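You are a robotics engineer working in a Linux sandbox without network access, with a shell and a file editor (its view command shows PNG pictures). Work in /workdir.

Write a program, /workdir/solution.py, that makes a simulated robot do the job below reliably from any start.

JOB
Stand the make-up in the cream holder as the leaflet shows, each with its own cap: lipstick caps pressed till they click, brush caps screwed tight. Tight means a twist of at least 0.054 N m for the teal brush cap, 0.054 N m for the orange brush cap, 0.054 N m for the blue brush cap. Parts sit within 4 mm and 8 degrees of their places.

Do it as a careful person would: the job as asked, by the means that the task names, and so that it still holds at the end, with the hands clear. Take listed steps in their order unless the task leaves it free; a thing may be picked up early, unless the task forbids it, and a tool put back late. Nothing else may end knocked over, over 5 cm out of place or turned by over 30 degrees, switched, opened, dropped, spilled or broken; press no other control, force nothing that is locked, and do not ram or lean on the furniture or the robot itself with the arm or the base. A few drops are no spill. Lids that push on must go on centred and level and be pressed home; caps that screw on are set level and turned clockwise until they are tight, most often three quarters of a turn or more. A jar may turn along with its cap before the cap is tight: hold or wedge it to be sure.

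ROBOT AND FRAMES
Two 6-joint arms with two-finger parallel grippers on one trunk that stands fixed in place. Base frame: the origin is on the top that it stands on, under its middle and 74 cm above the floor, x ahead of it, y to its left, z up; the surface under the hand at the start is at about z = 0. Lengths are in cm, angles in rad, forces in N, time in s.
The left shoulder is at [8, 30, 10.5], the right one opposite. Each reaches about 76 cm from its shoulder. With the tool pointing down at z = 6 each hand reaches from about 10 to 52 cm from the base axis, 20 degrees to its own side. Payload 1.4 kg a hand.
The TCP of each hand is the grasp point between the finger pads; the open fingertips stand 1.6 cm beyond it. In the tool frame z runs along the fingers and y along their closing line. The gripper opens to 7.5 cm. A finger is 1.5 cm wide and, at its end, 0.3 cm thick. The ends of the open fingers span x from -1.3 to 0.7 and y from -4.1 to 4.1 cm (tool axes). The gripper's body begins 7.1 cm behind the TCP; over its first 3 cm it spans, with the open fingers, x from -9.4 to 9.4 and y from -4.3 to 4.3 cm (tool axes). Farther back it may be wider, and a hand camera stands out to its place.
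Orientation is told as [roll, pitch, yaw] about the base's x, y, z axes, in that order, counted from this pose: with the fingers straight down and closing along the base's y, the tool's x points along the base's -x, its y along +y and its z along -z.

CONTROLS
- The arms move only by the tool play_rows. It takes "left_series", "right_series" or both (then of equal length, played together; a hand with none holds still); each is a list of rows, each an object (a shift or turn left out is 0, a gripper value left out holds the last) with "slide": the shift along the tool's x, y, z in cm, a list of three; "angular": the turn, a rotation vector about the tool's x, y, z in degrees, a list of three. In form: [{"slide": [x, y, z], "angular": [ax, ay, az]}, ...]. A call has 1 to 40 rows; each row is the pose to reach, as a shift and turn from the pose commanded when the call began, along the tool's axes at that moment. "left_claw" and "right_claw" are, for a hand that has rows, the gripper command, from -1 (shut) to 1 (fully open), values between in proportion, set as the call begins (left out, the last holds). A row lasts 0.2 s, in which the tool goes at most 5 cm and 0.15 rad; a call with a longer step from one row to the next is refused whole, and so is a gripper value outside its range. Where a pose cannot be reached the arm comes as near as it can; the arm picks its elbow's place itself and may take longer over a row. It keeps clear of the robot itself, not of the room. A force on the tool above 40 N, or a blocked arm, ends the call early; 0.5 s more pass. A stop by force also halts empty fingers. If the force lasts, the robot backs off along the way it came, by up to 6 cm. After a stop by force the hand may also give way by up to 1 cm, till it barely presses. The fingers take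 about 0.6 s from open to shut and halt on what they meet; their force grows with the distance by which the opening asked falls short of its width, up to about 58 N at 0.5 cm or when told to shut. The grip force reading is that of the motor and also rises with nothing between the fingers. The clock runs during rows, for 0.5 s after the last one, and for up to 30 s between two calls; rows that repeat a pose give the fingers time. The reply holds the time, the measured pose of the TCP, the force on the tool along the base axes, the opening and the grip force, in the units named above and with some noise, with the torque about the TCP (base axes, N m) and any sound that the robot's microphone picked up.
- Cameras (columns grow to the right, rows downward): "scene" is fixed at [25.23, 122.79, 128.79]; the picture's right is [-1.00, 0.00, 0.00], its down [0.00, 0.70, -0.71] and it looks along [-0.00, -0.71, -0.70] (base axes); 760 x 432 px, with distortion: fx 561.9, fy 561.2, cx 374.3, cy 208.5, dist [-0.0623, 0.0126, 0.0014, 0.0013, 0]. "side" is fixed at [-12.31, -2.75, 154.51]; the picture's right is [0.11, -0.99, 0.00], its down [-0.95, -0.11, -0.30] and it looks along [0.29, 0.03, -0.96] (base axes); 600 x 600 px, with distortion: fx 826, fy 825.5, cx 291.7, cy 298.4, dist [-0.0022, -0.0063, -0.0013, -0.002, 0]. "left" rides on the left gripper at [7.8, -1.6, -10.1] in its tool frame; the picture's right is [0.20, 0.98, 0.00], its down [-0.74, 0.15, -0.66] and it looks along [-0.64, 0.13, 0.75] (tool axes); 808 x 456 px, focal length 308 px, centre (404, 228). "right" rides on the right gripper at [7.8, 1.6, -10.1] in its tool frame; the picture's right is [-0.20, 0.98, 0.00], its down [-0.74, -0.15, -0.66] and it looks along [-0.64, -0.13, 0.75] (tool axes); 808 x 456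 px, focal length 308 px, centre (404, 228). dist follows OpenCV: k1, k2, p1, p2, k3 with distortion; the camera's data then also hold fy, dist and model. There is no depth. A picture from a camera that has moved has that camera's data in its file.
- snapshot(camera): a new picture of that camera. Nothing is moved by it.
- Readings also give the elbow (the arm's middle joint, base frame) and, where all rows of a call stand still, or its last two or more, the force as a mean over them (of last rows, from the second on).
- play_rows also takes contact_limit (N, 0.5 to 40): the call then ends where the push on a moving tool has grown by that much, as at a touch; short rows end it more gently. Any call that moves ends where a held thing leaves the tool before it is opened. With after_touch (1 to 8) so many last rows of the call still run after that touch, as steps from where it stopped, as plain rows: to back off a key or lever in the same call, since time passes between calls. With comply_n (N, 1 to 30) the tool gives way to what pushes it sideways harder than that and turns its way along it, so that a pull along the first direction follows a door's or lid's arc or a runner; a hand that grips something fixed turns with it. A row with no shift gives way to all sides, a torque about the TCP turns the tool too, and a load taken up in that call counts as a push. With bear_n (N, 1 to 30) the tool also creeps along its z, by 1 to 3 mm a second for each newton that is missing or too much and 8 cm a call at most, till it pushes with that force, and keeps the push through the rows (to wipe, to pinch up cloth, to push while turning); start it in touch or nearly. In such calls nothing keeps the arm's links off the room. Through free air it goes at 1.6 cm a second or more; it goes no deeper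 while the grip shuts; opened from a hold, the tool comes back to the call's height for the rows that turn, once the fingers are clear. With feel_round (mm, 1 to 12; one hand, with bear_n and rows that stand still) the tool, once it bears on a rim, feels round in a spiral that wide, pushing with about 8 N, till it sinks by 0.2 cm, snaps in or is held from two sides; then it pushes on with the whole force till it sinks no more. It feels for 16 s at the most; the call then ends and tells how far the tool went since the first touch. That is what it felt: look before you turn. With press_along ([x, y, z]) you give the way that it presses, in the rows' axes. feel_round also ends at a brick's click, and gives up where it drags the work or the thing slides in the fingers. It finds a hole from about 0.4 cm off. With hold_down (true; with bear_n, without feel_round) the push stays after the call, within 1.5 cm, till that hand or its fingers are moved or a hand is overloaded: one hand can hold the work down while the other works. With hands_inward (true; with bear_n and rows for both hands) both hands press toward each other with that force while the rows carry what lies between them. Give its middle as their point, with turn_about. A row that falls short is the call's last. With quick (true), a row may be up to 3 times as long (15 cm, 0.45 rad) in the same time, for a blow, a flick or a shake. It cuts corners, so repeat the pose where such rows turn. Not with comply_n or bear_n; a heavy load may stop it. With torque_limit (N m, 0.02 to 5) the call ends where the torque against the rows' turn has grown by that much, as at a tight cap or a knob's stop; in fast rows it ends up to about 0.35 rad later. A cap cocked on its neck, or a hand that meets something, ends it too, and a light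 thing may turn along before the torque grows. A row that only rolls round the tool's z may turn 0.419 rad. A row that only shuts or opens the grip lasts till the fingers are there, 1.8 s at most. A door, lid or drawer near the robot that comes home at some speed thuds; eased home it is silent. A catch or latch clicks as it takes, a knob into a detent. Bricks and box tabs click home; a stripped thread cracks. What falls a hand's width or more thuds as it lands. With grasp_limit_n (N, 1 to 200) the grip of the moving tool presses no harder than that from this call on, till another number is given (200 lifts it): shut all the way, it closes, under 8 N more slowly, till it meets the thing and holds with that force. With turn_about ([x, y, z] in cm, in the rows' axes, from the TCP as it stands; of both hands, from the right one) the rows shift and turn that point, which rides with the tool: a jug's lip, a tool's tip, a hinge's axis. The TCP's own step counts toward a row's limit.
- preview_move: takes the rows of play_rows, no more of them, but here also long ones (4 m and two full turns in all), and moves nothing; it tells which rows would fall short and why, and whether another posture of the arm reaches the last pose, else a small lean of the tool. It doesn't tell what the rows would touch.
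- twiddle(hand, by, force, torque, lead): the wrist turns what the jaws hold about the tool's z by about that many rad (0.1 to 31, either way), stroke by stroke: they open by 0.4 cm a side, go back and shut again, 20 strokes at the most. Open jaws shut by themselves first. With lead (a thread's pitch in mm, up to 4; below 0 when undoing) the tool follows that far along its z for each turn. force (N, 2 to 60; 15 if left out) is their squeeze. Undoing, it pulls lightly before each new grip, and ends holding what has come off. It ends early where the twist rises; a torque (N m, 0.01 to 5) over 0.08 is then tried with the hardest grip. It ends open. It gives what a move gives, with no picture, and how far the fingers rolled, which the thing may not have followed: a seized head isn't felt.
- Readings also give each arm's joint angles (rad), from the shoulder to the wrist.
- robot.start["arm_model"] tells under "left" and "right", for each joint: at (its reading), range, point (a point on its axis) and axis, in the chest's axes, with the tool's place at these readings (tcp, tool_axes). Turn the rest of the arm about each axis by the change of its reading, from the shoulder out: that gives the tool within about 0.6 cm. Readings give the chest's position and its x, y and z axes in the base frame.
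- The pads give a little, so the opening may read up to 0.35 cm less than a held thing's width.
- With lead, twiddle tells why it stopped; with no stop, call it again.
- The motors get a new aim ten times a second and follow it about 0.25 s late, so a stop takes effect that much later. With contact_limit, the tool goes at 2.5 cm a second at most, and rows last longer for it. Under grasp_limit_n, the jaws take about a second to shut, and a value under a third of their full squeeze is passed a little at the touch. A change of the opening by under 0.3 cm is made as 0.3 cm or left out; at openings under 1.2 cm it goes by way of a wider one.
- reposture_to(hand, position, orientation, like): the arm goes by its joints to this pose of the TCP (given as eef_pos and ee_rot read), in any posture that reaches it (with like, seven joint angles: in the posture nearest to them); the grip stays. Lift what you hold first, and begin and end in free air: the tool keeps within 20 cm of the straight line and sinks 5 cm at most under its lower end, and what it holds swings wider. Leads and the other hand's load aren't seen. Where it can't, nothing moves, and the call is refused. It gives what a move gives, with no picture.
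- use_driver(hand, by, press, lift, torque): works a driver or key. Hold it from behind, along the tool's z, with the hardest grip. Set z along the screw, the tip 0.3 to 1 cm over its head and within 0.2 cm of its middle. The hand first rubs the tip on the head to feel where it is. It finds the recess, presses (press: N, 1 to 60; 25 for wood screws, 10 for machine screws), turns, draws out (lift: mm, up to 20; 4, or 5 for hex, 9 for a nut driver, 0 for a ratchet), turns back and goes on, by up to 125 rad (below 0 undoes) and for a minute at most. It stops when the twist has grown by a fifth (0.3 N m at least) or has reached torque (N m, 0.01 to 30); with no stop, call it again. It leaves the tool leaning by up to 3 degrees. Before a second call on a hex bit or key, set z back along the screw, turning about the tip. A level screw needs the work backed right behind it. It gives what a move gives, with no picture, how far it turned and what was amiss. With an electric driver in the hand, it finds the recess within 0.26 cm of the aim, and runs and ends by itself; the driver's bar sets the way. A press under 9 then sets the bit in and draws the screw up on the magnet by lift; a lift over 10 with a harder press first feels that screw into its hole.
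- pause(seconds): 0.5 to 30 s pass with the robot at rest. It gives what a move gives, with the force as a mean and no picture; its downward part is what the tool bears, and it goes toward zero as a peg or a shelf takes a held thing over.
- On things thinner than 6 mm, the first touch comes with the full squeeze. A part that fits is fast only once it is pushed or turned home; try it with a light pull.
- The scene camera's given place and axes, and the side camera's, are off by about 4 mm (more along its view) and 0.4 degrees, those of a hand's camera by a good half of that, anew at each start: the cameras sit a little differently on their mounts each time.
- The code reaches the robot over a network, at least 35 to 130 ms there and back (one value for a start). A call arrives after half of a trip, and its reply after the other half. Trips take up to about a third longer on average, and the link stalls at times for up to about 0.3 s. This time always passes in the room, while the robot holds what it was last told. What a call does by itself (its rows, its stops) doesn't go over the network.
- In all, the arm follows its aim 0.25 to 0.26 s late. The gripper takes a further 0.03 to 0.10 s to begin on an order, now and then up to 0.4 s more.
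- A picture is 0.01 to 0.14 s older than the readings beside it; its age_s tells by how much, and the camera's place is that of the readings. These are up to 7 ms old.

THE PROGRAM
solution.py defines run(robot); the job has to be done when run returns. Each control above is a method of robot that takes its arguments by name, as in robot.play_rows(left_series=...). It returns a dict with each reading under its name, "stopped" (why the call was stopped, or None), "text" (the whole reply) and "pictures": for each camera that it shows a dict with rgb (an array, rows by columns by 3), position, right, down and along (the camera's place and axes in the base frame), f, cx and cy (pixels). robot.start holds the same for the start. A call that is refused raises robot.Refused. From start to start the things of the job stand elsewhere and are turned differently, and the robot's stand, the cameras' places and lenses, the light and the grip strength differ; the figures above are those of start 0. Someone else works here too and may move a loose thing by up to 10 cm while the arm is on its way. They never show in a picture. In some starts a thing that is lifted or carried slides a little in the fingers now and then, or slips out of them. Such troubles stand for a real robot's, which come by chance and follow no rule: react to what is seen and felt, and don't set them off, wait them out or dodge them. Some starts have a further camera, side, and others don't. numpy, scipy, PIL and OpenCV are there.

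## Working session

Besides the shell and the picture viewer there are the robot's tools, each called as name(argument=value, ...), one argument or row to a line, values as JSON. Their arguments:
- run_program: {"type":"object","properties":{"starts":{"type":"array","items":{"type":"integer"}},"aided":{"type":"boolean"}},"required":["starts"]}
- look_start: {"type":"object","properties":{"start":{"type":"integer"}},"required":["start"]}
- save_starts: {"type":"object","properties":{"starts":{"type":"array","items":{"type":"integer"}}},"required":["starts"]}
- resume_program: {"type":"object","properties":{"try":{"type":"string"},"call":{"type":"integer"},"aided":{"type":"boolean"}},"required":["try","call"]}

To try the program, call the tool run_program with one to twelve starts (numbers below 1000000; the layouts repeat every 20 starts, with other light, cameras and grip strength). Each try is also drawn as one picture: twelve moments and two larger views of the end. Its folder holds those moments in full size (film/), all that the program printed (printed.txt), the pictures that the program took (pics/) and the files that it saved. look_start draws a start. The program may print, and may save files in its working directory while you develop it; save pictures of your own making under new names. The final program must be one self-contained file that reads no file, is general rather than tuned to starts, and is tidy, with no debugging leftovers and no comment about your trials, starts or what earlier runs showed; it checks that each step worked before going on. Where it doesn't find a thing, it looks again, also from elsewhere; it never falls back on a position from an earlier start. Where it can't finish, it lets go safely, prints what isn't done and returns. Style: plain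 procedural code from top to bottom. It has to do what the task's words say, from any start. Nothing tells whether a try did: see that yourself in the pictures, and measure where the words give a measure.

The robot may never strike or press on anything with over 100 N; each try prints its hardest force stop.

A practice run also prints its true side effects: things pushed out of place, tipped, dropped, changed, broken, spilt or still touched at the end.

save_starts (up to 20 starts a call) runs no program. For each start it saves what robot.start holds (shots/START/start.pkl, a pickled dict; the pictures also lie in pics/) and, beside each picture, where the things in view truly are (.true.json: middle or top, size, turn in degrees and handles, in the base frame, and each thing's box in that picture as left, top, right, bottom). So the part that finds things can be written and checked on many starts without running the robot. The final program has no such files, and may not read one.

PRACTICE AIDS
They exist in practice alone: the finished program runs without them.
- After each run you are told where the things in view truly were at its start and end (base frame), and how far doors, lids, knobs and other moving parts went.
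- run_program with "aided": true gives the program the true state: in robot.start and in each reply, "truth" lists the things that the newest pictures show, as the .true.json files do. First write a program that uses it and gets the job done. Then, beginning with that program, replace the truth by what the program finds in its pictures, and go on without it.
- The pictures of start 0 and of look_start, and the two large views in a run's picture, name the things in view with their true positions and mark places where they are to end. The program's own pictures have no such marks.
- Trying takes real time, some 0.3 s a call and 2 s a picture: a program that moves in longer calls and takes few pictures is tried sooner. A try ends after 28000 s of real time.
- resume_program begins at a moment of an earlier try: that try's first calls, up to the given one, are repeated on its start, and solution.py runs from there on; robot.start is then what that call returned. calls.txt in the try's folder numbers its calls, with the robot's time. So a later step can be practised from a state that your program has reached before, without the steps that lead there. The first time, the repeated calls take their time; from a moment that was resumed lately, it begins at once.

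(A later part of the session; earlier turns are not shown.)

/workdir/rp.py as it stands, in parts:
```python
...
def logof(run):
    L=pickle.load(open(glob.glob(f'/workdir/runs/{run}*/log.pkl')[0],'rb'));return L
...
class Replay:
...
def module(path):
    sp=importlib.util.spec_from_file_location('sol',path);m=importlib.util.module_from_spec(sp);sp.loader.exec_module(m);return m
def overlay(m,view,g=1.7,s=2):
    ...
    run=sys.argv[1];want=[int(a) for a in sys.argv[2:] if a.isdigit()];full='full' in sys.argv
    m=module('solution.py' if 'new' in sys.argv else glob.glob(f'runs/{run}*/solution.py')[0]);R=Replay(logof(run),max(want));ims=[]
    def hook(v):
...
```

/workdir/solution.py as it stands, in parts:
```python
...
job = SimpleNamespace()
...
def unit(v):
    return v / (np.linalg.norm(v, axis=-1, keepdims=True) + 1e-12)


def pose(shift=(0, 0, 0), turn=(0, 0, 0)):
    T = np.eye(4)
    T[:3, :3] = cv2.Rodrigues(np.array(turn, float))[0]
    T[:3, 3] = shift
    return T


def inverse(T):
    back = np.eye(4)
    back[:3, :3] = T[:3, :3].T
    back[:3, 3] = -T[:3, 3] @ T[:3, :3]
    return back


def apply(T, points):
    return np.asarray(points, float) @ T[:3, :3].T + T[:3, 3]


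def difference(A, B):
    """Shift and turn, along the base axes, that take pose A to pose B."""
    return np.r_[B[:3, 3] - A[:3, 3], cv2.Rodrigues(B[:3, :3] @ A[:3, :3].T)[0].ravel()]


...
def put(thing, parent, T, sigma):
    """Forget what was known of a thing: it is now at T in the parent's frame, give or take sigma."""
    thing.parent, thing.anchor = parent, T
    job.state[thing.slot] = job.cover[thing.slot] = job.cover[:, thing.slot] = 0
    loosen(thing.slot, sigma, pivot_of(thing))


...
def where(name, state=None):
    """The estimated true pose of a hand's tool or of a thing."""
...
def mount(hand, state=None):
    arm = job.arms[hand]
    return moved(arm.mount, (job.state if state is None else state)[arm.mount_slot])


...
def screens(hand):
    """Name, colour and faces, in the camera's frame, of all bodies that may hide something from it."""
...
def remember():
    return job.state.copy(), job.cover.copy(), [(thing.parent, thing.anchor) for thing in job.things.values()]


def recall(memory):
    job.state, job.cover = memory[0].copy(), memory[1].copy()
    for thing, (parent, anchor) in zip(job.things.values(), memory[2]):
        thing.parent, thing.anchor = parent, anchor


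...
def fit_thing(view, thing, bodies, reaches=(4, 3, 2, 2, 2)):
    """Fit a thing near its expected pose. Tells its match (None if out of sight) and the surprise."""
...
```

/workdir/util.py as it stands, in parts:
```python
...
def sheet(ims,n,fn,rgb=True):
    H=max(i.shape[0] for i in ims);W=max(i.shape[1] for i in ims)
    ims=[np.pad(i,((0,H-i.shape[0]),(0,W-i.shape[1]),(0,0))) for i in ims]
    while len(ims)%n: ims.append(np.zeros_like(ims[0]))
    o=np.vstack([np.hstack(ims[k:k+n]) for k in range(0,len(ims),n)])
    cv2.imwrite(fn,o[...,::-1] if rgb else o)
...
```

run_program(
  starts=[7,1,2,3],
)

```text
start 7: the program ran to its end; ended at 1082 s after 635 calls; force stops 0; side effects: none; picture: runs/016_start7/film.png
truly, at the start (base frame, cm): cream make-up holder middle [30.3, -8.1, 1.5], turned 19.0 degrees; red lipstick middle [24.9, 7.4, 3.6], turned -84.0 degrees; pink lipstick middle [23.9, 18.2, 3.6], turned -84.0 degrees; purple lipstick middle [24.4, 12.8, 3.6], turned -84.0 degrees; teal nail varnish middle [33.4, 13.7, 2.6], turned -94.0 degrees; orange lip gloss middle [33.9, 8.3, 3.7], turned -82.0 degrees; blue nail varnish middle [32.8, 19.1, 2.6], turned -70.0 degrees; red lipstick cap middle [26.8, -29.4, 2.5], turned 95.0 degrees; pink lipstick cap middle [27.3, -34.8, 2.5], turned 95.0 degrees; purple lipstick cap middle [26.3, -24.0, 2.5], turned 95.0 degrees; teal brush cap middle [36.2, -34.0, 5.7], turned 95.0 degrees; orange brush cap middle [35.3, -23.2, 4.6], turned 95.0 degrees; blue brush cap middle [35.7, -28.6, 5.7], turned 95.0 degrees; grey cap tray middle [31.3, -29.0, 2.5], turned -85.0 degrees; white laundry basket middle [29.3, 39.2, 3.0], turned 0.0 degrees; purple pyjama t-shirt middle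 [29.3, 41.1, 3.0], its own corners (two of the hem, then the upper outer ends) [[38.6, 34.9, 0.6], [23.0, 32.4, 0.6], [27.1, 35.3, 1.9], [36.9, 44.2, 0.5]], the middle of its top edge [21.7, 42.9, 0.5], 22% lying open
truly, at the end (base frame, cm): cream make-up holder middle [30.3, -8.1, 1.5], turned 19.0 degrees; red lipstick middle [26.0, -12.5, 4.4], turned -99.0 degrees; pink lipstick middle [31.2, -10.7, 4.4], turned -109.0 degrees; purple lipstick middle [36.3, -9.0, 4.4], turned -94.0 degrees; teal nail varnish middle [24.3, -7.3, 3.4], turned -163.0 degrees; orange lip gloss middle [29.4, -5.6, 4.5], turned -164.0 degrees; blue nail varnish middle [34.6, -3.9, 3.4], turned -161.0 degrees; red lipstick cap middle [26.0, -12.5, 6.1], turned 134.0 degrees; pink lipstick cap middle [31.2, -10.7, 6.1], turned 144.0 degrees; purple lipstick cap middle [36.3, -9.0, 6.1], turned 113.0 degrees; teal brush cap middle [24.3, -7.3, 5.3], turned -27.0 degrees; orange brush cap middle [29.4, -5.6, 6.4], turned -56.0 degrees; blue brush cap middle [34.6, -3.9, 5.3], turned -45.0 degrees; grey cap tray middle [31.2, -29.0, 2.5], turned -85.0 degrees; purple pyjama t-shirt middle [29.3, 41.1, 3.0], its own corners (two of the hem, then the upper outer ends) [[38.6, 34.9, 0.6], [23.0, 32.4, 0.6], [27.1, 35.3, 1.9], [36.9, 44.2, 0.5]], the middle of its top edge [21.7, 42.9, 0.5], 22% lying open; white laundry basket middle [29.3, 39.2, 3.0], turned 0.0 degrees
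All done.

start 1: the program ran to its end; ended at 1351 s after 781 calls; force stops 0; side effects: none; picture: runs/016_start1/film.png
truly, at the start (base frame, cm): cream make-up holder middle [38.4, 0.4, 1.5], turned -21.0 degrees; red lipstick middle [30.6, 15.7, 3.6], turned -80.0 degrees; pink lipstick middle [28.7, 26.4, 3.6], turned -80.0 degrees; purple lipstick middle [29.7, 21.0, 3.6], turned -80.0 degrees; teal nail varnish middle [38.5, 22.6, 2.6], turned -90.0 degrees; orange lip gloss middle [39.5, 17.3, 3.7], turned -78.0 degrees; blue nail varnish middle [37.6, 28.0, 2.6], turned -66.0 degrees; red lipstick cap middle [34.4, -19.5, 2.5], turned 88.0 degrees; pink lipstick cap middle [34.2, -24.9, 2.5], turned 88.0 degrees; purple lipstick cap middle [34.5, -14.1, 2.5], turned 88.0 degrees; teal brush cap middle [43.2, -25.1, 5.7], turned 88.0 degrees; orange brush cap middle [43.5, -14.3, 4.6], turned 88.0 degrees; blue brush cap middle [43.4, -19.7, 5.7], turned 88.0 degrees; blue make-up tray middle [34.1, 21.8, 0.7], turned -80.0 degrees; grey cap tray middle [38.9, -19.6, 2.5], turned -92.0 degrees; folded pink t-shirt middle [32.8, -43.1, 3.1], turned -89.0 degrees
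truly, at the end (base frame, cm): cream make-up holder middle [38.3, 0.5, 1.5], turned -21.0 degrees; red lipstick middle [32.3, -0.2, 4.4], turned -99.0 degrees; pink lipstick middle [37.4, -2.1, 4.4], turned -131.0 degrees; purple lipstick middle [42.4, -4.1, 4.4], turned -106.0 degrees; teal nail varnish middle [34.2, 4.8, 3.4], turned -113.0 degrees; orange lip gloss middle [39.3, 2.9, 4.5], turned -114.0 degrees; blue nail varnish middle [44.3, 0.9, 3.4], turned -112.0 degrees; red lipstick cap middle [32.3, -0.2, 6.1], turned 117.0 degrees; pink lipstick cap middle [37.4, -2.1, 6.1], turned 135.0 degrees; purple lipstick cap middle [42.4, -4.1, 6.1], turned 94.0 degrees; teal brush cap middle [34.2, 4.8, 5.3], turned -49.0 degrees; orange brush cap middle [39.3, 2.9, 6.4], turned -73.0 degrees; blue brush cap middle [44.3, 0.9, 5.3], turned -70.0 degrees; blue make-up tray middle [34.1, 21.8, 0.7], turned -80.0 degrees; folded pink t-shirt middle [32.8, -43.1, 3.1], turned -89.0 degrees; folded green t-shirt middle [33.6, -42.6, 1.0], turned -91.0 degrees
blue brush cap: the goal has moved
blue brush cap: the goal has moved
blue brush cap: the grip missed
All done.

start 2: the program ran to its end; ended at 1216 s after 690 calls; force stops 0; side effects: none; picture: runs/016_start2/film.png
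truly, at the start (base frame, cm): cream make-up holder middle [41.2, -7.1, 1.5], turned 71.0 degrees; red lipstick middle [32.3, 9.3, 3.6], turned -90.0 degrees; pink lipstick middle [32.3, 20.1, 3.6], turned -90.0 degrees; purple lipstick middle [32.3, 14.7, 3.6], turned -90.0 degrees; teal nail varnish middle [41.3, 14.7, 2.6], turned -100.0 degrees; orange lip gloss middle [41.3, 9.3, 3.7], turned -88.0 degrees; blue nail varnish middle [41.3, 20.1, 2.6], turned -76.0 degrees; red lipstick cap middle [28.6, -28.7, 2.5], turned 90.0 degrees; pink lipstick cap middle [28.6, -34.1, 2.5], turned 90.0 degrees; purple lipstick cap middle [28.5, -23.3, 2.5], turned 90.0 degrees; teal brush cap middle [37.6, -34.0, 5.7], turned 90.0 degrees; orange brush cap middle [37.5, -23.2, 4.6], turned 90.0 degrees; blue brush cap middle [37.6, -28.6, 5.7], turned 90.0 degrees; grey cap tray middle [33.1, -28.6, 2.5], turned -90.0 degrees; white laundry basket middle [34.3, 39.2, 3.0], turned 0.0 degrees; purple pyjama t-shirt middle [34.3, 41.1, 3.0], its own corners (two of the hem, then the upper outer ends) [[43.6, 34.9, 0.6], [28.0, 32.4, 0.6], [32.1, 35.3, 1.9], [41.9, 44.2, 0.5]], the middle of its top edge [26.7, 42.9, 0.5], 22% lying open
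truly, at the end (base frame, cm): cream make-up holder middle [41.2, -7.1, 1.5], turned 71.0 degrees; red lipstick middle [42.2, -13.1, 4.4], turned -142.0 degrees; pink lipstick middle [43.9, -7.9, 4.4], turned -100.0 degrees; purple lipstick middle [45.7, -2.8, 4.4], turned -99.0 degrees; teal nail varnish middle [37.0, -11.4, 3.4], turned -110.0 degrees; orange lip gloss middle [38.8, -6.2, 4.5], turned -111.0 degrees; blue nail varnish middle [40.5, -1.1, 3.4], turned -111.0 degrees; red lipstick cap middle [42.2, -13.1, 6.1], turned 108.0 degrees; pink lipstick cap middle [43.9, -7.9, 6.1], turned 130.0 degrees; purple lipstick cap middle [45.7, -2.8, 6.1], turned 109.0 degrees; teal brush cap middle [37.0, -11.4, 5.3], turned -53.0 degrees; orange brush cap middle [38.8, -6.2, 6.4], turned -68.0 degrees; blue brush cap middle [40.5, -1.1, 5.3], turned -55.0 degrees; grey cap tray middle [33.1, -28.6, 2.5], turned -90.0 degrees; purple pyjama t-shirt middle [34.3, 41.1, 3.0], its own corners (two of the hem, then the upper outer ends) [[43.6, 34.9, 0.6], [28.0, 32.4, 0.6], [32.1, 35.3, 1.9], [41.9, 44.2, 0.5]], the middle of its top edge [26.7, 42.9, 0.5], 22% lying open; white laundry basket middle [34.3, 39.2, 3.0], turned 0.0 degrees
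All done.

start 3: the program ran to its end; ended at 1309 s after 804 calls; force stops 0; side effects: none; picture: runs/016_start3/film.png
truly, at the start (base frame, cm): cream make-up holder middle [37.4, -7.2, 1.5], turned 88.0 degrees; red lipstick middle [34.2, 7.9, 3.6], turned -92.0 degrees; pink lipstick middle [34.5, 18.7, 3.6], turned -92.0 degrees; purple lipstick middle [34.3, 13.3, 3.6], turned -92.0 degrees; teal nail varnish middle [43.3, 13.0, 2.6], turned -102.0 degrees; orange lip gloss middle [43.2, 7.6, 3.7], turned -90.0 degrees; blue nail varnish middle [43.5, 18.4, 2.6], turned -78.0 degrees; red lipstick cap middle [25.4, -27.8, 2.5], turned 91.0 degrees; pink lipstick cap middle [25.5, -33.2, 2.5], turned 91.0 degrees; purple lipstick cap middle [25.3, -22.4, 2.5], turned 91.0 degrees; teal brush cap middle [34.5, -33.0, 5.7], turned 91.0 degrees; orange brush cap middle [34.3, -22.2, 4.6], turned 91.0 degrees; blue brush cap middle [34.4, -27.6, 5.7], turned 91.0 degrees; grey cap tray middle [29.9, -27.7, 2.5], turned -89.0 degrees; white laundry basket middle [34.3, 39.2, 3.0], turned 0.0 degrees; purple pyjama t-shirt middle [34.3, 41.1, 3.0], its own corners (two of the hem, then the upper outer ends) [[43.6, 34.9, 0.6], [28.0, 32.4, 0.6], [32.1, 35.3, 1.9], [41.9, 44.2, 0.5]], the middle of its top edge [26.7, 42.9, 0.5], 22% lying open
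truly, at the end (base frame, cm): cream make-up holder middle [37.4, -7.2, 1.5], turned 88.0 degrees; red lipstick middle [40.1, -12.6, 4.4], turned -88.0 degrees; pink lipstick middle [40.2, -7.2, 4.4], turned -116.0 degrees; purple lipstick middle [40.4, -1.8, 4.4], turned -107.0 degrees; teal nail varnish middle [34.6, -12.5, 3.4], turned 177.0 degrees; orange lip gloss middle [42.6, 7.4, 3.7], turned -91.0 degrees; blue nail varnish middle [35.0, -1.7, 3.4], turned 177.0 degrees; red lipstick cap middle [40.1, -12.6, 6.1], turned 111.0 degrees; pink lipstick cap middle [40.2, -7.2, 6.1], turned 133.0 degrees; purple lipstick cap middle [40.4, -1.8, 6.1], turned 110.0 degrees; teal brush cap middle [34.6, -12.5, 5.3], turned -53.0 degrees; orange brush cap middle [34.3, -22.2, 4.6], turned 91.0 degrees; blue brush cap middle [35.0, -1.7, 5.3], turned -51.0 degrees; grey cap tray middle [29.9, -27.7, 2.5], turned -89.0 degrees; purple pyjama t-shirt middle [34.3, 41.1, 3.0], its own corners (two of the hem, then the upper outer ends) [[43.6, 34.9, 0.6], [28.0, 32.4, 0.6], [32.1, 35.3, 1.9], [41.9, 44.2, 0.5]], the middle of its top edge [26.7, 42.9, 0.5], 22% lying open; white laundry basket middle [34.3, 39.2, 3.0], turned 0.0 degrees
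orange bottle: it does not go into its place
orange bottle: it does not go into its place
orange bottle: it does not go into its place
orange bottle: it does not go into its place
Not done: orange bottle, orange brush cap
```

```bash
cd /workdir && awk '/grasp orange bottle/{f=1} f' runs/016_start3/notes.txt | head -70 | cut -c1-190
```

```text
[92] grasp orange bottle [ 0.4 -1.2 12. ]
[94]    look l [-0.19 -0.22 -0.  ] [ 0.1  0.1 -0.8] orbot:0.79
[96]    look l [-0.04  0.    0.02] [ 0.2 -0.  -0.5] orbot:0.87
[96] steer [0.08 0.1  0.06] 1.1
[98]    look l [-0.05  0.01  0.04] [ 0.2 -0.1 -0.3] orbot:0.65
[98] steer [ 0.19  0.07 -0.25] 0.3
[100]    look l [ 0.04  0.05 -0.04] [ 0.1 -0.  -0.2] orbot:0.81
[100] steer [-0.21 -0.14 -0.09] 0.4
[102]    look l [ 0.05 -0.01  0.02] [-0.  -0.1 -0.1] orbot:0.73
[102] steer [-0.06 -0.08  0.12] 0.1
[103] grip F[-0.6, -0.7, 0.4] M[0.01, 0.02, 0.0] w1.85 g16.4
[104] regrip 0.6966292134831461 [-0.08  0.07  0.33]
[106]    look l [-0.04 -0.1  -0.11] [-0.1 -0.   1. ] orbot:0.74 pilip:0.91
[108]    look l [0.26 0.26 0.01] [-0.1  0.3  0.9] hohol:0.94 blbot:0.99 orbot:0.74 orbru:1.00 relid:0.97 pilid:0.96 pulid:0.90
[110]    look l [ 0.03  0.02 -0.06] [0. 0. 0.] hohol:0.93 blbot:1.00 orbot:0.77 orbru:0.93 relid:1.00 pulid:0.86
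[110] steer [-0.25 -0.02  0.68] 1.0
[112]    look l [-0.07 -0.04 -0.02] [-0.   0.1 -0.1] hohol:0.90 blbot:0.99 orbot:0.71 orbru:1.00 pulid:0.86
[112] steer [0.26 0.15 0.12] 0.9
[114]    look l [0.13 0.11 0.02] [ 0.  -0.1  0.1] hohol:0.92 blbot:1.00 orbot:0.74 orbru:1.00 relid:0.88 pulid:0.86
[114] steer [ 0.03  0.08 -0.1 ] 0.8
[116]    look l [-0.03 -0.03  0.03] [-0.  0. -0.] hohol:0.92 blbot:1.00 orbot:0.68 orbru:1.00 pulid:0.93
[116] lowered 1.1 [-0.13  0.03  1.45] lean 0.4 F[-0.2, -0.6, 0.6] M[-0.02, 0.0, -0.01] w1.85 g16.6
[118]    look l [0.02 0.   0.05] [-0.  -0.1  0. ] hohol:0.92 blbot:0.99 orbot:0.66 orbru:1.00 pulid:0.85
[118] lowered -0.15 [-0.14 -0.05  1.18] lean 0.7 F[1.9, -1.0, 6.7] M[0.08, 0.11, -0.03] w1.85 g16.4
[120]    look l [ 0.   -0.01 -0.03] [-0.  0.  0.] hohol:0.93 blbot:0.99 orbot:0.69 orbru:1.00 pulid:0.89
[120] steer [0.03 0.04 1.45] 0.8
[122]    look l [-0.03  0.01 -0.04] [ 0.1  0.  -0.1] hohol:0.93 blbot:1.00 orbot:0.72 orbru:0.97 pulid:0.90
[122] steer [ 0.14 -0.14  0.4 ] 1.0
[124]    look l [0.06 0.02 0.04] [-0.1 -0.1  0.1] hohol:0.92 blbot:1.00 orbot:0.73 orbru:1.00 relid:0.88 pulid:0.89
[124] steer [-0.12  0.01 -0.31] 0.2
[126]    look l [-0.01  0.   -0.03] [0. 0. 0.] hohol:0.93 blbot:1.00 orbot:0.76 orbru:1.00 relid:0.92 pulid:0.86
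[126] steer [-0.05 -0.04  0.09] 0.2
[128]    look l [-0.03 -0.02  0.  ] [ 0.  -0.  -0.1] hohol:0.87 blbot:1.00 orbot:0.72 orbru:1.00 pulid:0.90
[128] lowered 0.91 [0.1  0.03 1.13] lean 0.1 F[1.9, -1.8, 3.5] M[0.08, -0.01, -0.02] w1.85 g16.4
[130]    look l [-0.01 -0.01  0.07] [-0.1 -0.  -0. ] hohol:0.86 blbot:0.99 orbot:0.70 orbru:1.00 pulid:0.86
[130] lowered -0.47 [0.19 0.02 1.05] lean 1.7 F[0.6, -1.1, 9.1] M[0.16, 0.1, -0.01] w1.85 g16.4
[132]    look l [ 0.01  0.03 -0.07] [0.1 0.  0. ] hohol:0.92 blbot:1.00 orbot:0.68 orbru:1.00 pulid:0.86
[132] steer [ 0.15 -0.06  1.53] 1.0
[134]    look l [-0.02 -0.03 -0.03] [ 0.  -0.  -0.1] hohol:0.93 blbot:0.99 orbot:0.74 orbru:1.00 relid:0.91 pulid:0.89
[134] steer [-0.04  0.47  0.43] 1.8
[136]    look l [ 0.05  0.03 -0.  ] [-0.  -0.   0.1] hohol:0.92 blbot:1.00 orbot:0.78 orbru:1.00 relid:0.93 pulid:0.85
[136] steer [-0.06 -0.18  0.03] 0.4
[138]    look l [-0.15 -0.13  0.01] [-0.   0.  -0.3] hohol:0.92 blbot:0.99 orbot:0.76 orbru:1.00 relid:0.91 pulid:0.86
[138] steer [-0.12  0.14  0.14] 0.3
[140]    look l [ 0.04  0.03 -0.01] [0.  0.  0.1] hohol:0.92 blbot:0.96 orbot:0.75 orbru:1.00 relid:0.94 pulid:0.86
[140] steer [ 0.1  -0.01 -0.15] 0.2
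[142]    look l [-0.01 -0.01 -0.  ] [ 0.  0. -0.] hohol:0.90 blbot:1.00 orbot:0.61 orbru:1.00 pulid:0.91
[142] lowered 1.15 [-0.12  0.15  1.02] lean 0.4 F[1.4, -2.0, 2.3] M[0.05, 0.01, 0.05] w1.85 g16.4
[144]    look l [-0.01  0.02  0.09] [-0. -0.  0.] hohol:0.97 blbot:0.98 orbot:0.65 orbru:1.00 pulid:0.85
[144] lowered -0.58 [-0.18  0.14  1.05] lean 0.9 F[0.3, -0.6, 6.9] M[0.15, 0.11, 0.01] w1.85 g15.8
[146]    look l [ 0.04 -0.01 -0.05] [-0.   0.   0.1] hohol:0.93 blbot:0.99 orbot:0.69 orbru:1.00 relid:0.91 pulid:0.86
[146] steer [-0.08  0.07  1.29] 3.1
[148]    look l [ 0.06  0.08 -0.05] [ 0.1 -0.   0.1] hohol:0.92 blbot:0.99 orbot:0.71 orbru:1.00 relid:0.88 pulid:0.86
[148] steer [-0.29  0.04  0.35] 2.2
[150]    look l [-0.12 -0.12  0.02] [-0.1  0.  -0.2] hohol:0.92 blbot:0.99 orbot:0.75 orbru:1.00 relid:0.93 pulid:0.85
[150] steer [-0.01  0.05 -0.4 ] 0.6
[152]    look l [-0.01  0.01  0.01] [-0.  0. -0.] hohol:0.93 blbot:0.99 orbot:0.70 orbru:1.00 relid:0.93 pulid:0.85
[152] steer [ 0.04 -0.1   0.47] 0.4
[154]    look l [ 0.07  0.04 -0.01] [ 0.  -0.1  0.1] hohol:0.92 blbot:1.00 orbot:0.73 orbru:0.97 relid:0.86 pulid:0.88
[154] steer [-0.01  0.05 -0.06] 0.1
[156]    look l [ 0.01 -0.03 -0.  ] [-0. -0. -0.] hohol:0.88 blbot:0.99 orbot:0.67 orbru:1.00 pulid:0.88
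[156] lowered 1.06 [0.49 0.09 0.86] lean 3.7 F[0.2, -0.5, -0.4] M[0.01, 0.02, -0.02] w1.85 g16.4
[158]    look l [0.03 0.09 0.07] [-0.  -0.   0.1] hohol:0.92 blbot:0.86 orbot:0.69 orbru:0.93 relid:0.94 pulid:0.86
[158] lowered -0.7 [0.39 0.05 1.02] lean 1.6 F[0.3, 0.5, 5.5] M[0.12, 0.1, -0.01] w1.85 g16.3
[160]    look l [ 0.01 -0.03 -0.07] [ 0. -0.  0.] hohol:0.94 blbot:0.99 orbot:0.67 orbru:1.00 relid:0.88 pulid:0.88
[160] steer [-0.39 -0.05  1.26] 0.4
[162]    look l [-0.11 -0.09  0.  ] [-0.   0.  -0.1] hohol:0.91 blbot:0.98 orbot:0.66 orbru:0.94 relid:0.90 pulid:0.85
[162] steer [0.23 0.41 0.26] 2.1
[164]    look l [-0.05 -0.05 -0.02] [-0.   0.  -0.1] hohol:0.93 blbot:0.96 orbot:0.71 orbru:1.00 relid:0.93 pulid:0.89
[164] steer [-0.02  0.25 -0.19] 0.4
```

```bash
cd /workdir && awk '/grasp blue brush/{f=1} f' runs/016_start1/notes.txt | awk '/grasp orange brush/{exit} 1' | grep -v "twist 0.0\|twist -0.0" | tail -n +22 | cut -c1-170 | head -90
```

```text
[248] lowered 2.03 [ 0.1  -0.06  1.47] lean 2.0 F[1.7, 2.6, 0.5] M[0.01, 0.01, -0.01] w1.78 g17.1
[250]    look r [0.02 0.06 0.01] [ 0.1 -0.   0.1] hohol:1.00 tebru:1.00 blbot:0.86 blbru:1.00 orbot:0.74
[250] lowered -0.13 [ 0.01 -0.04  0.05] lean 1.4 F[1.1, 1.8, 3.2] M[-0.02, -0.02, 0.01] w1.78 g16.7
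[252]    look r [-0.02 -0.01  0.05] [ 0. -0.  0.] hohol:0.99 tebru:0.95 blbot:0.86 blbru:1.00 orbot:0.78
[252] lowered -0.7 [-0.01 -0.05  0.05] lean 0.9 F[1.6, 1.4, 3.3] M[-0.07, 0.05, 0.01] w1.78 g16.9
[255]    look r [ 0.01 -0.07 -0.01] [-0.1  0.  -0.1] hohol:0.99 blbot:0.91 blbru:0.92 orbot:0.88
[255] seated 0.918918918918919 [ 0.01 -0.    0.03] lean 0.6
[255] stroke right [ 96.  12. 100. -20.]
[257]    look r [-0.15  0.02 -0.05] [-0.2  0.1  0.1] hohol:0.97 tebot:0.88 tebru:0.79 blbot:0.89 blbru:0.82 orbot:0.64 relip:0.80 pilip:0.79 pulip:0.81
[257] steer [-0.63 -0.17 -1.37] 1.2
[259]    look r [ 0.23 -0.03  0.09] [ 0.2 -0.4 -0. ] hohol:0.95 tebot:0.90 tebru:0.76 blbot:0.88 blbru:0.91 orbot:0.84 relip:0.83 pulip:0.81
[259] steer [0.53 0.54 0.03] 1.2
[261]    look r [-0.02  0.02  0.  ] [-0.  0. -0.] hohol:0.98 tebot:0.87 tebru:0.78 blbot:0.88 blbru:0.94 orbot:0.81 relip:0.86 pulip:0.83
[261] steer [-0.03 -0.14 -0.29] 0.4
[263]    look r [-0.17  0.   -0.03] [-0.   0.3 -0. ] hohol:0.95 tebot:0.78 tebru:0.90 blbot:0.86 blbru:0.84 orbot:0.74 relip:0.77
[263] steer [-0.2  -0.3   0.15] 0.9
[265]    look r [-0.15  0.19  0.02] [0.1 0.  0.2] hohol:0.73 tebot:0.73 tebru:0.90 blbot:0.63 blbru:0.93 orbot:0.76 relip:0.72 pulip:0.73
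[265] steer [-0.64 -0.97 -0.12] 2.4
[267]    look r [ 0.21 -0.08 -0.06] [ 0.1 -0.2 -0.1] hohol:0.91 tebot:0.73 tebru:0.86 blbot:0.82 blbru:0.81 orbot:0.81 relip:0.76 pulip:0.68
[267] steer [-0.66 -0.33  0.29] 1.3
[269]    look r [0.08 0.09 0.03] [ 0.1 -0.3  0.2] hohol:0.97 tebot:0.82 tebru:0.79 blbot:0.89 blbru:0.71 orbot:0.79 relip:0.79
[269] steer [0.11 0.34 0.09] 0.2
[277] idle 0.03
[278] REPLY play_rows None ['right hand out of reach, approached as far as the arm can: row 1 (row 1: joint 4 at its end (1 is at the shoulder); short by 0.8 cm and 0.0 r
[279]    look r [ 0.    0.1  -0.04] [ 0.  -0.2 -0.2] hohol:0.94 blbot:0.84 blbru:0.86 orbot:0.87 orbru:0.95 pulid:0.83
[279] steer [ 0.43 -0.06  0.43] 119.6
[279] TROUBLE blue brush cap the goal has moved
[282]    look r [-0.   -0.2  -0.03] [-0.3  0.2 -0.1] hohol:0.91 blbot:0.98 blbru:1.00 orbot:0.93 orbru:0.95 relid:0.79 pilid:0.81 pulid:0.93
[282] stroke right [ 96.  12. 100. -20.]
[284]    look r [ 0.09 -0.24  0.05] [-0.1  0.1 -0. ] hohol:0.98 tebot:0.85 tebru:0.79 blbot:0.87 blbru:0.79 orbot:0.75 relip:0.88 pilip:0.82 pulip:0.82
[284] steer [-0.32  0.5  -1.75] 1.0
[286]    look r [-0.05  0.11 -0.01] [0.1 0.  0.1] hohol:0.99 tebot:0.90 tebru:0.72 blbot:0.86 blbru:0.85 orbot:0.75 relip:0.81 pulip:0.78
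[286] steer [ 0.18 -0.25  0.23] 1.1
[288]    look r [-0.14 -0.03 -0.  ] [-0.   0.3  0. ] hohol:0.96 tebot:0.85 tebru:0.64 blbot:0.89 blbru:0.78 orbot:0.74 relip:0.79
[288] steer [-0.08 -0.37 -0.35] 1.3
[290]    look r [-0.16  0.24  0.01] [0.2 0.1 0.1] hohol:0.68 tebot:0.66 tebru:0.88 blbot:0.86 blbru:0.84 orbot:0.68 relip:0.72 pulip:0.70
[290] steer [-0.7  -1.34  0.37] 2.7
[292]    look r [ 0.25 -0.06 -0.03] [ 0.1 -0.3 -0.1] hohol:0.87 tebot:0.77 tebru:0.90 blbot:0.65 blbru:0.89 orbot:0.69 relip:0.81 pulip:0.68
[292] steer [-0.62  0.01 -0.03] 1.5
[293] REPLY play_rows None ['right hand out of reach, approached as far as the arm can: row 1 (row 1: joint 4 at its end (1 is at the shoulder); short by 0.5 cm and 0.035
[294]    look r [ 0.01  0.01 -0.01] [ 0. -0.  0.] hohol:0.97 tebot:0.86 tebru:0.88 blbot:0.71 blbru:0.93 orbot:0.69 relip:0.81 pulip:0.65
[294] steer [-0.63  0.   -0.01] 1.6
[295] REPLY play_rows None ['right hand out of reach, approached as far as the arm can: row 4 (row 4: joint 4 at its end (1 is at the shoulder); short by 0.4 cm and 0.035
[296]    look r [0.01 0.01 0.  ] [ 0.  -0.1  0.1] hohol:0.96 tebot:0.88 tebru:0.83 blbot:0.83 blbru:0.92 orbot:0.74 relip:0.83 pulip:0.71
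[296] steer [-0.58 -0.07 -0.29] 1.7
[298]    look r [ 0.15 -0.02 -0.  ] [ 0.1 -0.2 -0.1] hohol:0.95 tebot:0.88 tebru:0.81 blbot:0.92 blbru:0.83 orbot:0.78 relip:0.78
[298] steer [0.19 0.44 0.35] 0.7
[306] idle 0.025
[307] REPLY play_rows None ['right hand out of reach, approached as far as the arm can: row 1 (row 1: joint 4 at its end (1 is at the shoulder); short by 0.5 cm and 0.0 r
[308]    look r [-0.06  0.21 -0.03] [-0.  -0.3  0.1] hohol:0.93 blbot:0.97 blbru:0.83 orbot:0.74 orbru:0.95 relid:0.83 pulid:0.83
[308] steer [0.63 0.35 0.34] 119.9
[308] TROUBLE blue brush cap the goal has moved
[311]    look r [-0.11 -0.18 -0.08] [-0.4  0.4 -0. ] hohol:0.91 blbot:0.95 blbru:0.93 orbot:0.88 orbru:0.95 relid:0.86 pilid:0.86 pulid:0.88
[311] stroke right [ 96.  12. 100. -20.]
[313]    look r [-0.02 -0.14  0.02] [ 0.   0.2 -0. ] hohol:0.98 tebot:0.90 tebru:0.82 blbot:0.73 blbru:0.94 orbot:0.82 relip:0.85 pilip:0.80 pulip:0.80
[313] steer [-0.66  0.22 -1.77] 1.5
[315]    look r [ 0.09 -0.04  0.02] [ 0.  -0.1  0.1] hohol:0.99 tebot:0.88 tebru:0.72 blbot:0.75 blbru:0.89 orbot:0.82 relip:0.87 pulip:0.84
[315] steer [0.46 0.37 0.15] 1.2
[317]    look r [-0.02  0.02  0.02] [0.  0.  0.1] hohol:0.99 tebot:0.93 tebru:0.77 blbot:0.84 blbru:0.89 orbot:0.79 relip:0.83 pulip:0.83
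[317] steer [0.05 0.02 0.02] 0.2
[319]    look r [-0.16  0.11  0.05] [ 0.1  0.2 -0.1] hohol:0.99 tebot:0.81 tebru:0.76 blbot:0.80 blbru:0.93 orbot:0.75 relip:0.70 pulip:0.75
[319] steer [-0.73 -0.78 -0.48] 3.5
[321]    look r [-0.14  0.14 -0.03] [0.  0.1 0.3] hohol:0.96 tebot:0.85 tebru:0.83 blbot:0.42 blbru:0.57 orbot:0.67 relip:0.77 pulip:0.79
[321] steer [-0.59 -0.73 -0.38] 2.6
[323]    look r [0.06 0.04 0.04] [ 0.2 -0.1 -0.1] hohol:0.97 tebot:0.85 tebru:0.85 blbot:0.89 blbru:0.83 orbot:0.70 relip:0.72 pulip:0.74
[323] steer [-0.79 -1.29 -0.19] 3.5
[324] REPLY play_rows None ['right hand out of reach, approached as far as the arm can: row 1 (row 1: joint 4 at its end (1 is at the shoulder); short by 0.6 cm and 0.035
[325]    look r [ 0.09  0.01 -0.03] [ 0.  -0.2  0. ] hohol:0.96 tebot:0.90 tebru:0.86 blbot:0.86 blbru:0.89 orbot:0.80 relip:0.84
[325] steer [-0.41 -0.39  0.49] 0.9
[327]    look r [ 0.19 -0.14  0.01] [ 0.  -0.2 -0.3] hohol:0.95 tebot:0.89 tebru:0.79 blbot:0.84 blbru:0.84 orbot:0.80 relip:0.78
[327] steer [-0.5   0.21 -0.42] 1.5
[328] REPLY play_rows None ['right hand out of reach, approached as far as the arm can: row 1 (row 1: joint 4 at its end (1 is at the shoulder); short by 0.5 cm and 0.035
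[329]    look r [ 0.01 -0.02  0.  ] [-0. -0. -0.] hohol:0.96 tebot:0.92 tebru:0.79 blbot:0.84 blbru:0.74 orbot:0.81 relip:0.77
[329] steer [-0.5   0.24 -0.44] 1.5
[331]    look r [-0.08  0.13 -0.03] [-0.  -0.1  0.3] hohol:0.96 tebot:0.89 tebru:0.88 blbot:0.88 blbru:0.79 orbot:0.78 relip:0.86
[331] steer [0.14 0.13 0.47] 0.4
[332] REPLY play_rows None ['right hand out of reach, approached as far as the arm can: row 1 (row 1: joint 4 at its end (1 is at the shoulder); short by 0.7 cm and 0.0 r
[340] idle 0.02
[342]    look r [-0.01 -0.01 -0.04] [-0.   0.1 -0. ] hohol:0.96 tebot:0.89 tebru:0.86 blbot:0.85 blbru:0.77 orbot:0.76 relip:0.81
[342] steer [-0.09  0.27  0.49] 0.9
[343] REPLY play_rows None ['right hand out of reach, approached as far as the arm can: row 1 (row 1: joint 4 at its end (1 is at the shoulder); short by 0.7 cm and 0.017
[344]    look r [ 0.   -0.01 -0.  ] [ 0.  0. -0.] hohol:0.96 tebot:0.89 tebru:0.86 blbot:0.89 blbru:0.79 orbot:0.77 relip:0.82
[344] steer [-0.09  0.27  0.51] 0.9
[346]    look r [-0.09  0.07  0.01] [-0.   0.1  0.1] hohol:0.97 tebot:0.88 tebru:0.81 blbot:0.88 blbru:0.81 orbot:0.77 relip:0.79
[346] steer [-0.19 -0.35 -0.34] 1.6
[347] REPLY play_rows None ['right hand out of reach, approached as far as the arm can: row 3 (row 3: joint 4 at its end (1 is at the shoulder); short by 0.3 cm and 0.017
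[348]    look r [ 0.06 -0.02 -0.02] [-0.  -0.1  0. ] hohol:0.99 tebot:0.91 tebru:0.83 blbot:0.90 blbru:0.79 orbot:0.80 relip:0.78
[348] steer [0.25 0.03 0.17] 0.3
[358] REPLY play_rows None ["right hand out of reach, approached as far as the arm can: row 1 (row 1: the arm can't take that pose from this posture; short by 0.0 cm and 
[360]    look r [ 0.13 -0.46 -0.04] [-0.3  0.2 -0.3] hohol:0.97 tebot:0.86 tebru:0.83 blbot:0.86 blbru:1.00 orbot:0.88 relip:0.67
```

```bash
cd /workdir && grep -n "out of reach" runs/016_start1/notes.txt | cut -c1-700 | sed -n '1p;3p;9p;10p'; for s in 1 2 3 7; do grep -c "out of reach" runs/016_start$s/notes.txt; done; python rp.py 016_start3 102 104 106 114 118 130
```

```text
232:[278] REPLY play_rows None ['right hand out of reach, approached as far as the arm can: row 1 (row 1: joint 4 at its end (1 is at the shoulder); short by 0.8 cm and 0.0 rad)']
251:[295] REPLY play_rows None ['right hand out of reach, approached as far as the arm can: row 4 (row 4: joint 4 at its end (1 is at the shoulder); short by 0.4 cm and 0.035 rad)']
294:[347] REPLY play_rows None ['right hand out of reach, approached as far as the arm can: row 3 (row 3: joint 4 at its end (1 is at the shoulder); short by 0.3 cm and 0.017 rad)']
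305:[358] REPLY play_rows None ["right hand out of reach, approached as far as the arm can: row 1 (row 1: the arm can't take that pose from this posture; short by 0.0 cm and 0.087 rad)"]
12
0
0
0
```

View /workdir/v/a.png

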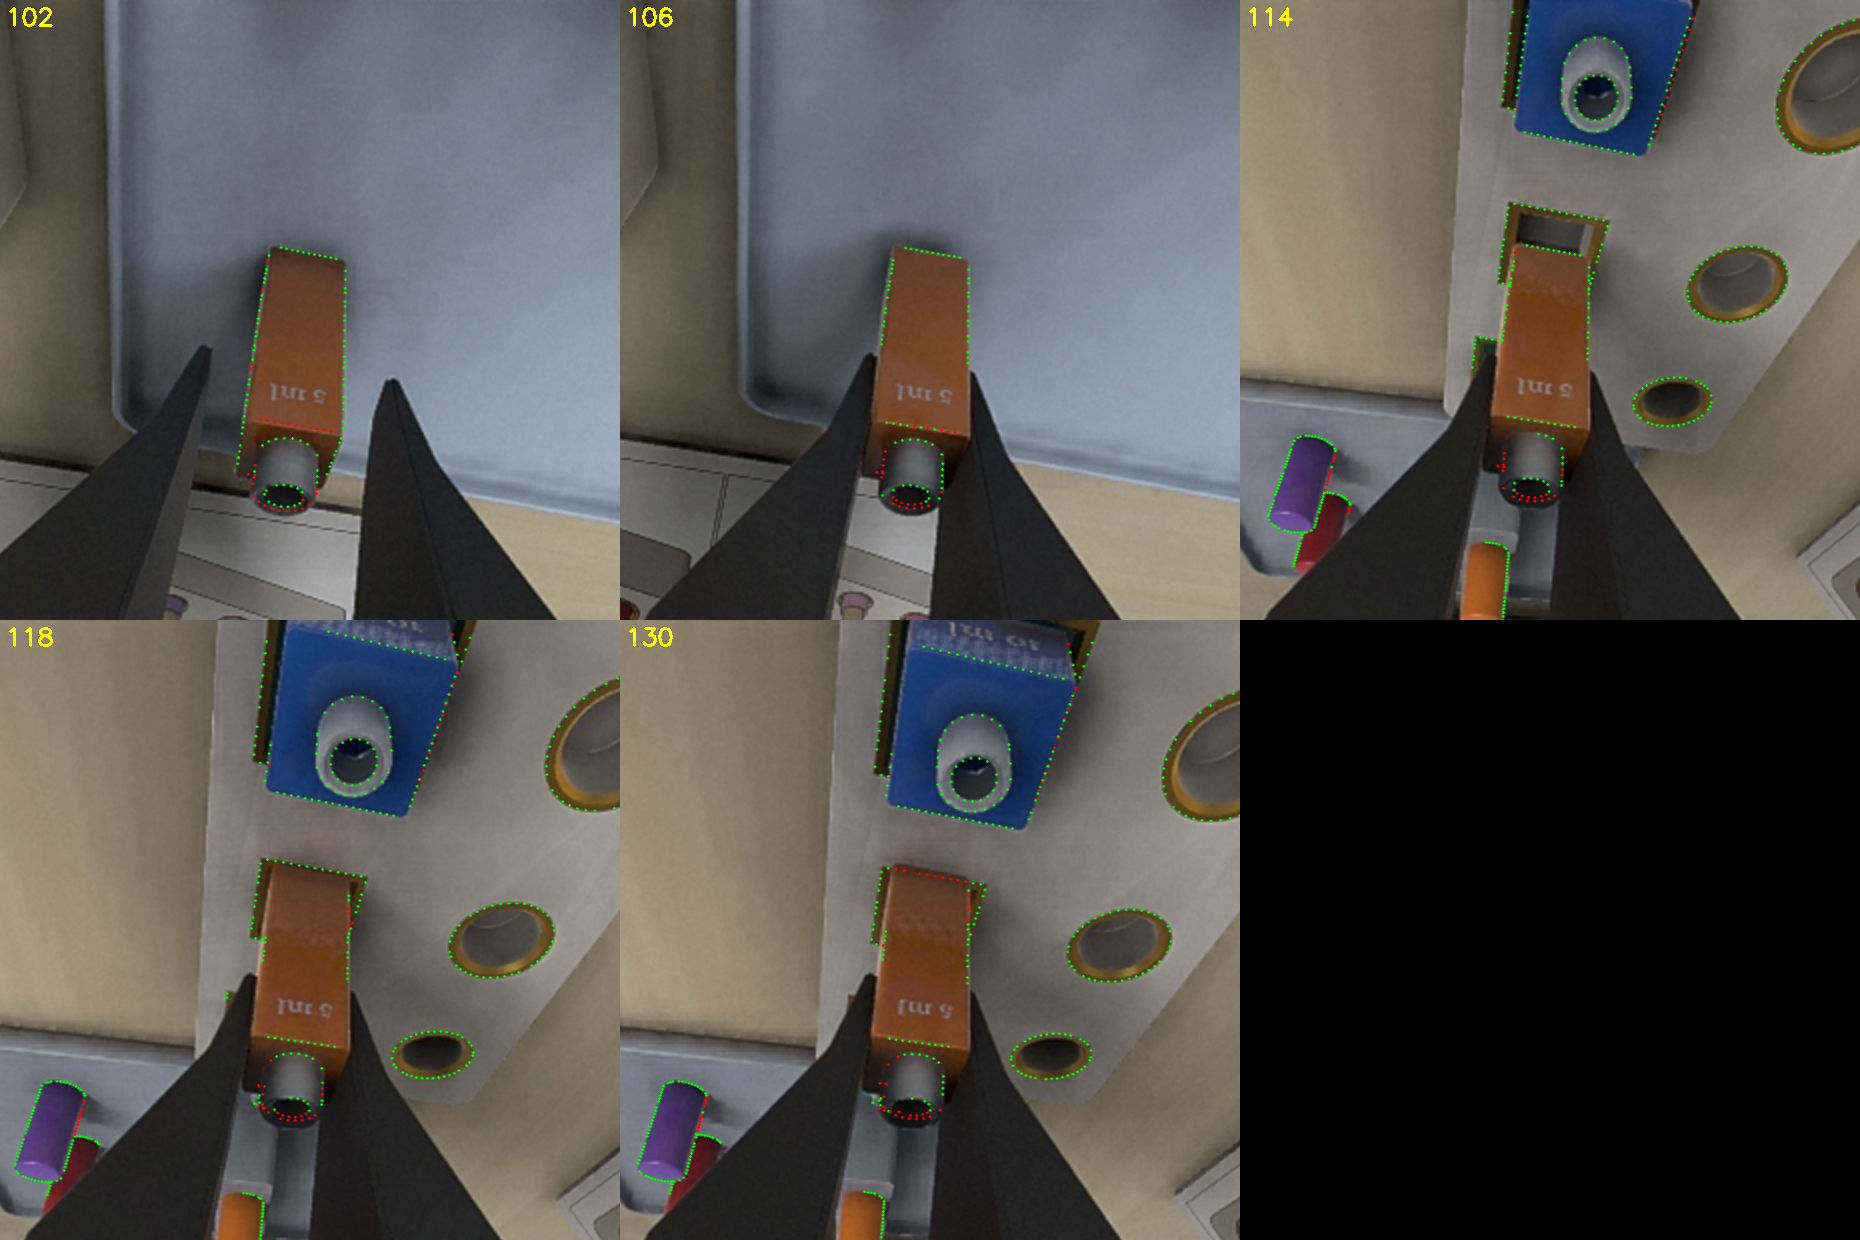

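```bash
cd /workdir && cat > t21.py <<'E'
import sys,glob,numpy as np,cv2
from rp import *
run,call=sys.argv[1],int(sys.argv[2])
m=module('solution.py' if 'new' in sys.argv else glob.glob(f'runs/{run}*/solution.py')[0]);R=Replay(logof(run),call)
orig=m.fit_grip
def fg(view,thing,grip):
    if R.i!=call: return orig(view,thing,grip)
    before=m.remember();ims=[]
    sight=m.unit(m.apply(grip,thing.pinch*m.UP)-m.mount(view.hand)[:3,3])*[1,0,1]
    print('opening',m.job.arms[view.hand].opening,'grip',grip[:3,3],'mount',m.job.state[m.job.arms[view.hand].mount_slot])
    for depth in (-1,-.75,-.5,-.25,0,.25):
        m.recall(before)
        m.put(thing,view.hand,m.pose(depth*sight)@grip,[0.25,0.06,0.25,m.DEG,1.5*m.DEG,m.DEG])
        r=m.fit_thing(view,thing,m.screens(view.hand))
        d=m.difference(grip,m.inverse(m.where(view.hand))@m.where(thing.name))
        print(depth,np.round(r,2),d[:3].round(2),(d[3:]/m.DEG).round(1))
        ims.append(overlay(m,view,s=4,g=2)[440:1100,1440:1800].copy())
    sheet(ims,6,'v/a.png');raise Done
m.fit_grip=fg
try:m.run(R)
except Done:pass
E
python t21.py 016_start3 104
```

```text
opening 1.85 grip [ 0.742 -0.     4.988] mount [-0.073  0.26   0.077  0.001  0.001 -0.001]
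-1 [0.45 1.66] [ 0.36 -0.07 -0.75] [ 0.3  1.1 -0.5]
-0.75 [0.6  1.22] [ 0.23 -0.06 -0.45] [ 0.5 -0.4 -0.4]
-0.5 [0.43 0.94] [ 0.21  0.03 -0.38] [ 0.1  0.1 -0.6]
-0.25 [0.51 1.08] [ 0.15  0.04 -0.24] [-0.   0.5 -0.7]
0 [0.64 1.49] [0.01 0.05 0.09] [-0.2  0.8 -1. ]
0.25 [0.67 1.76] [-0.03  0.06  0.19] [-0.2  1.3 -1. ]
```

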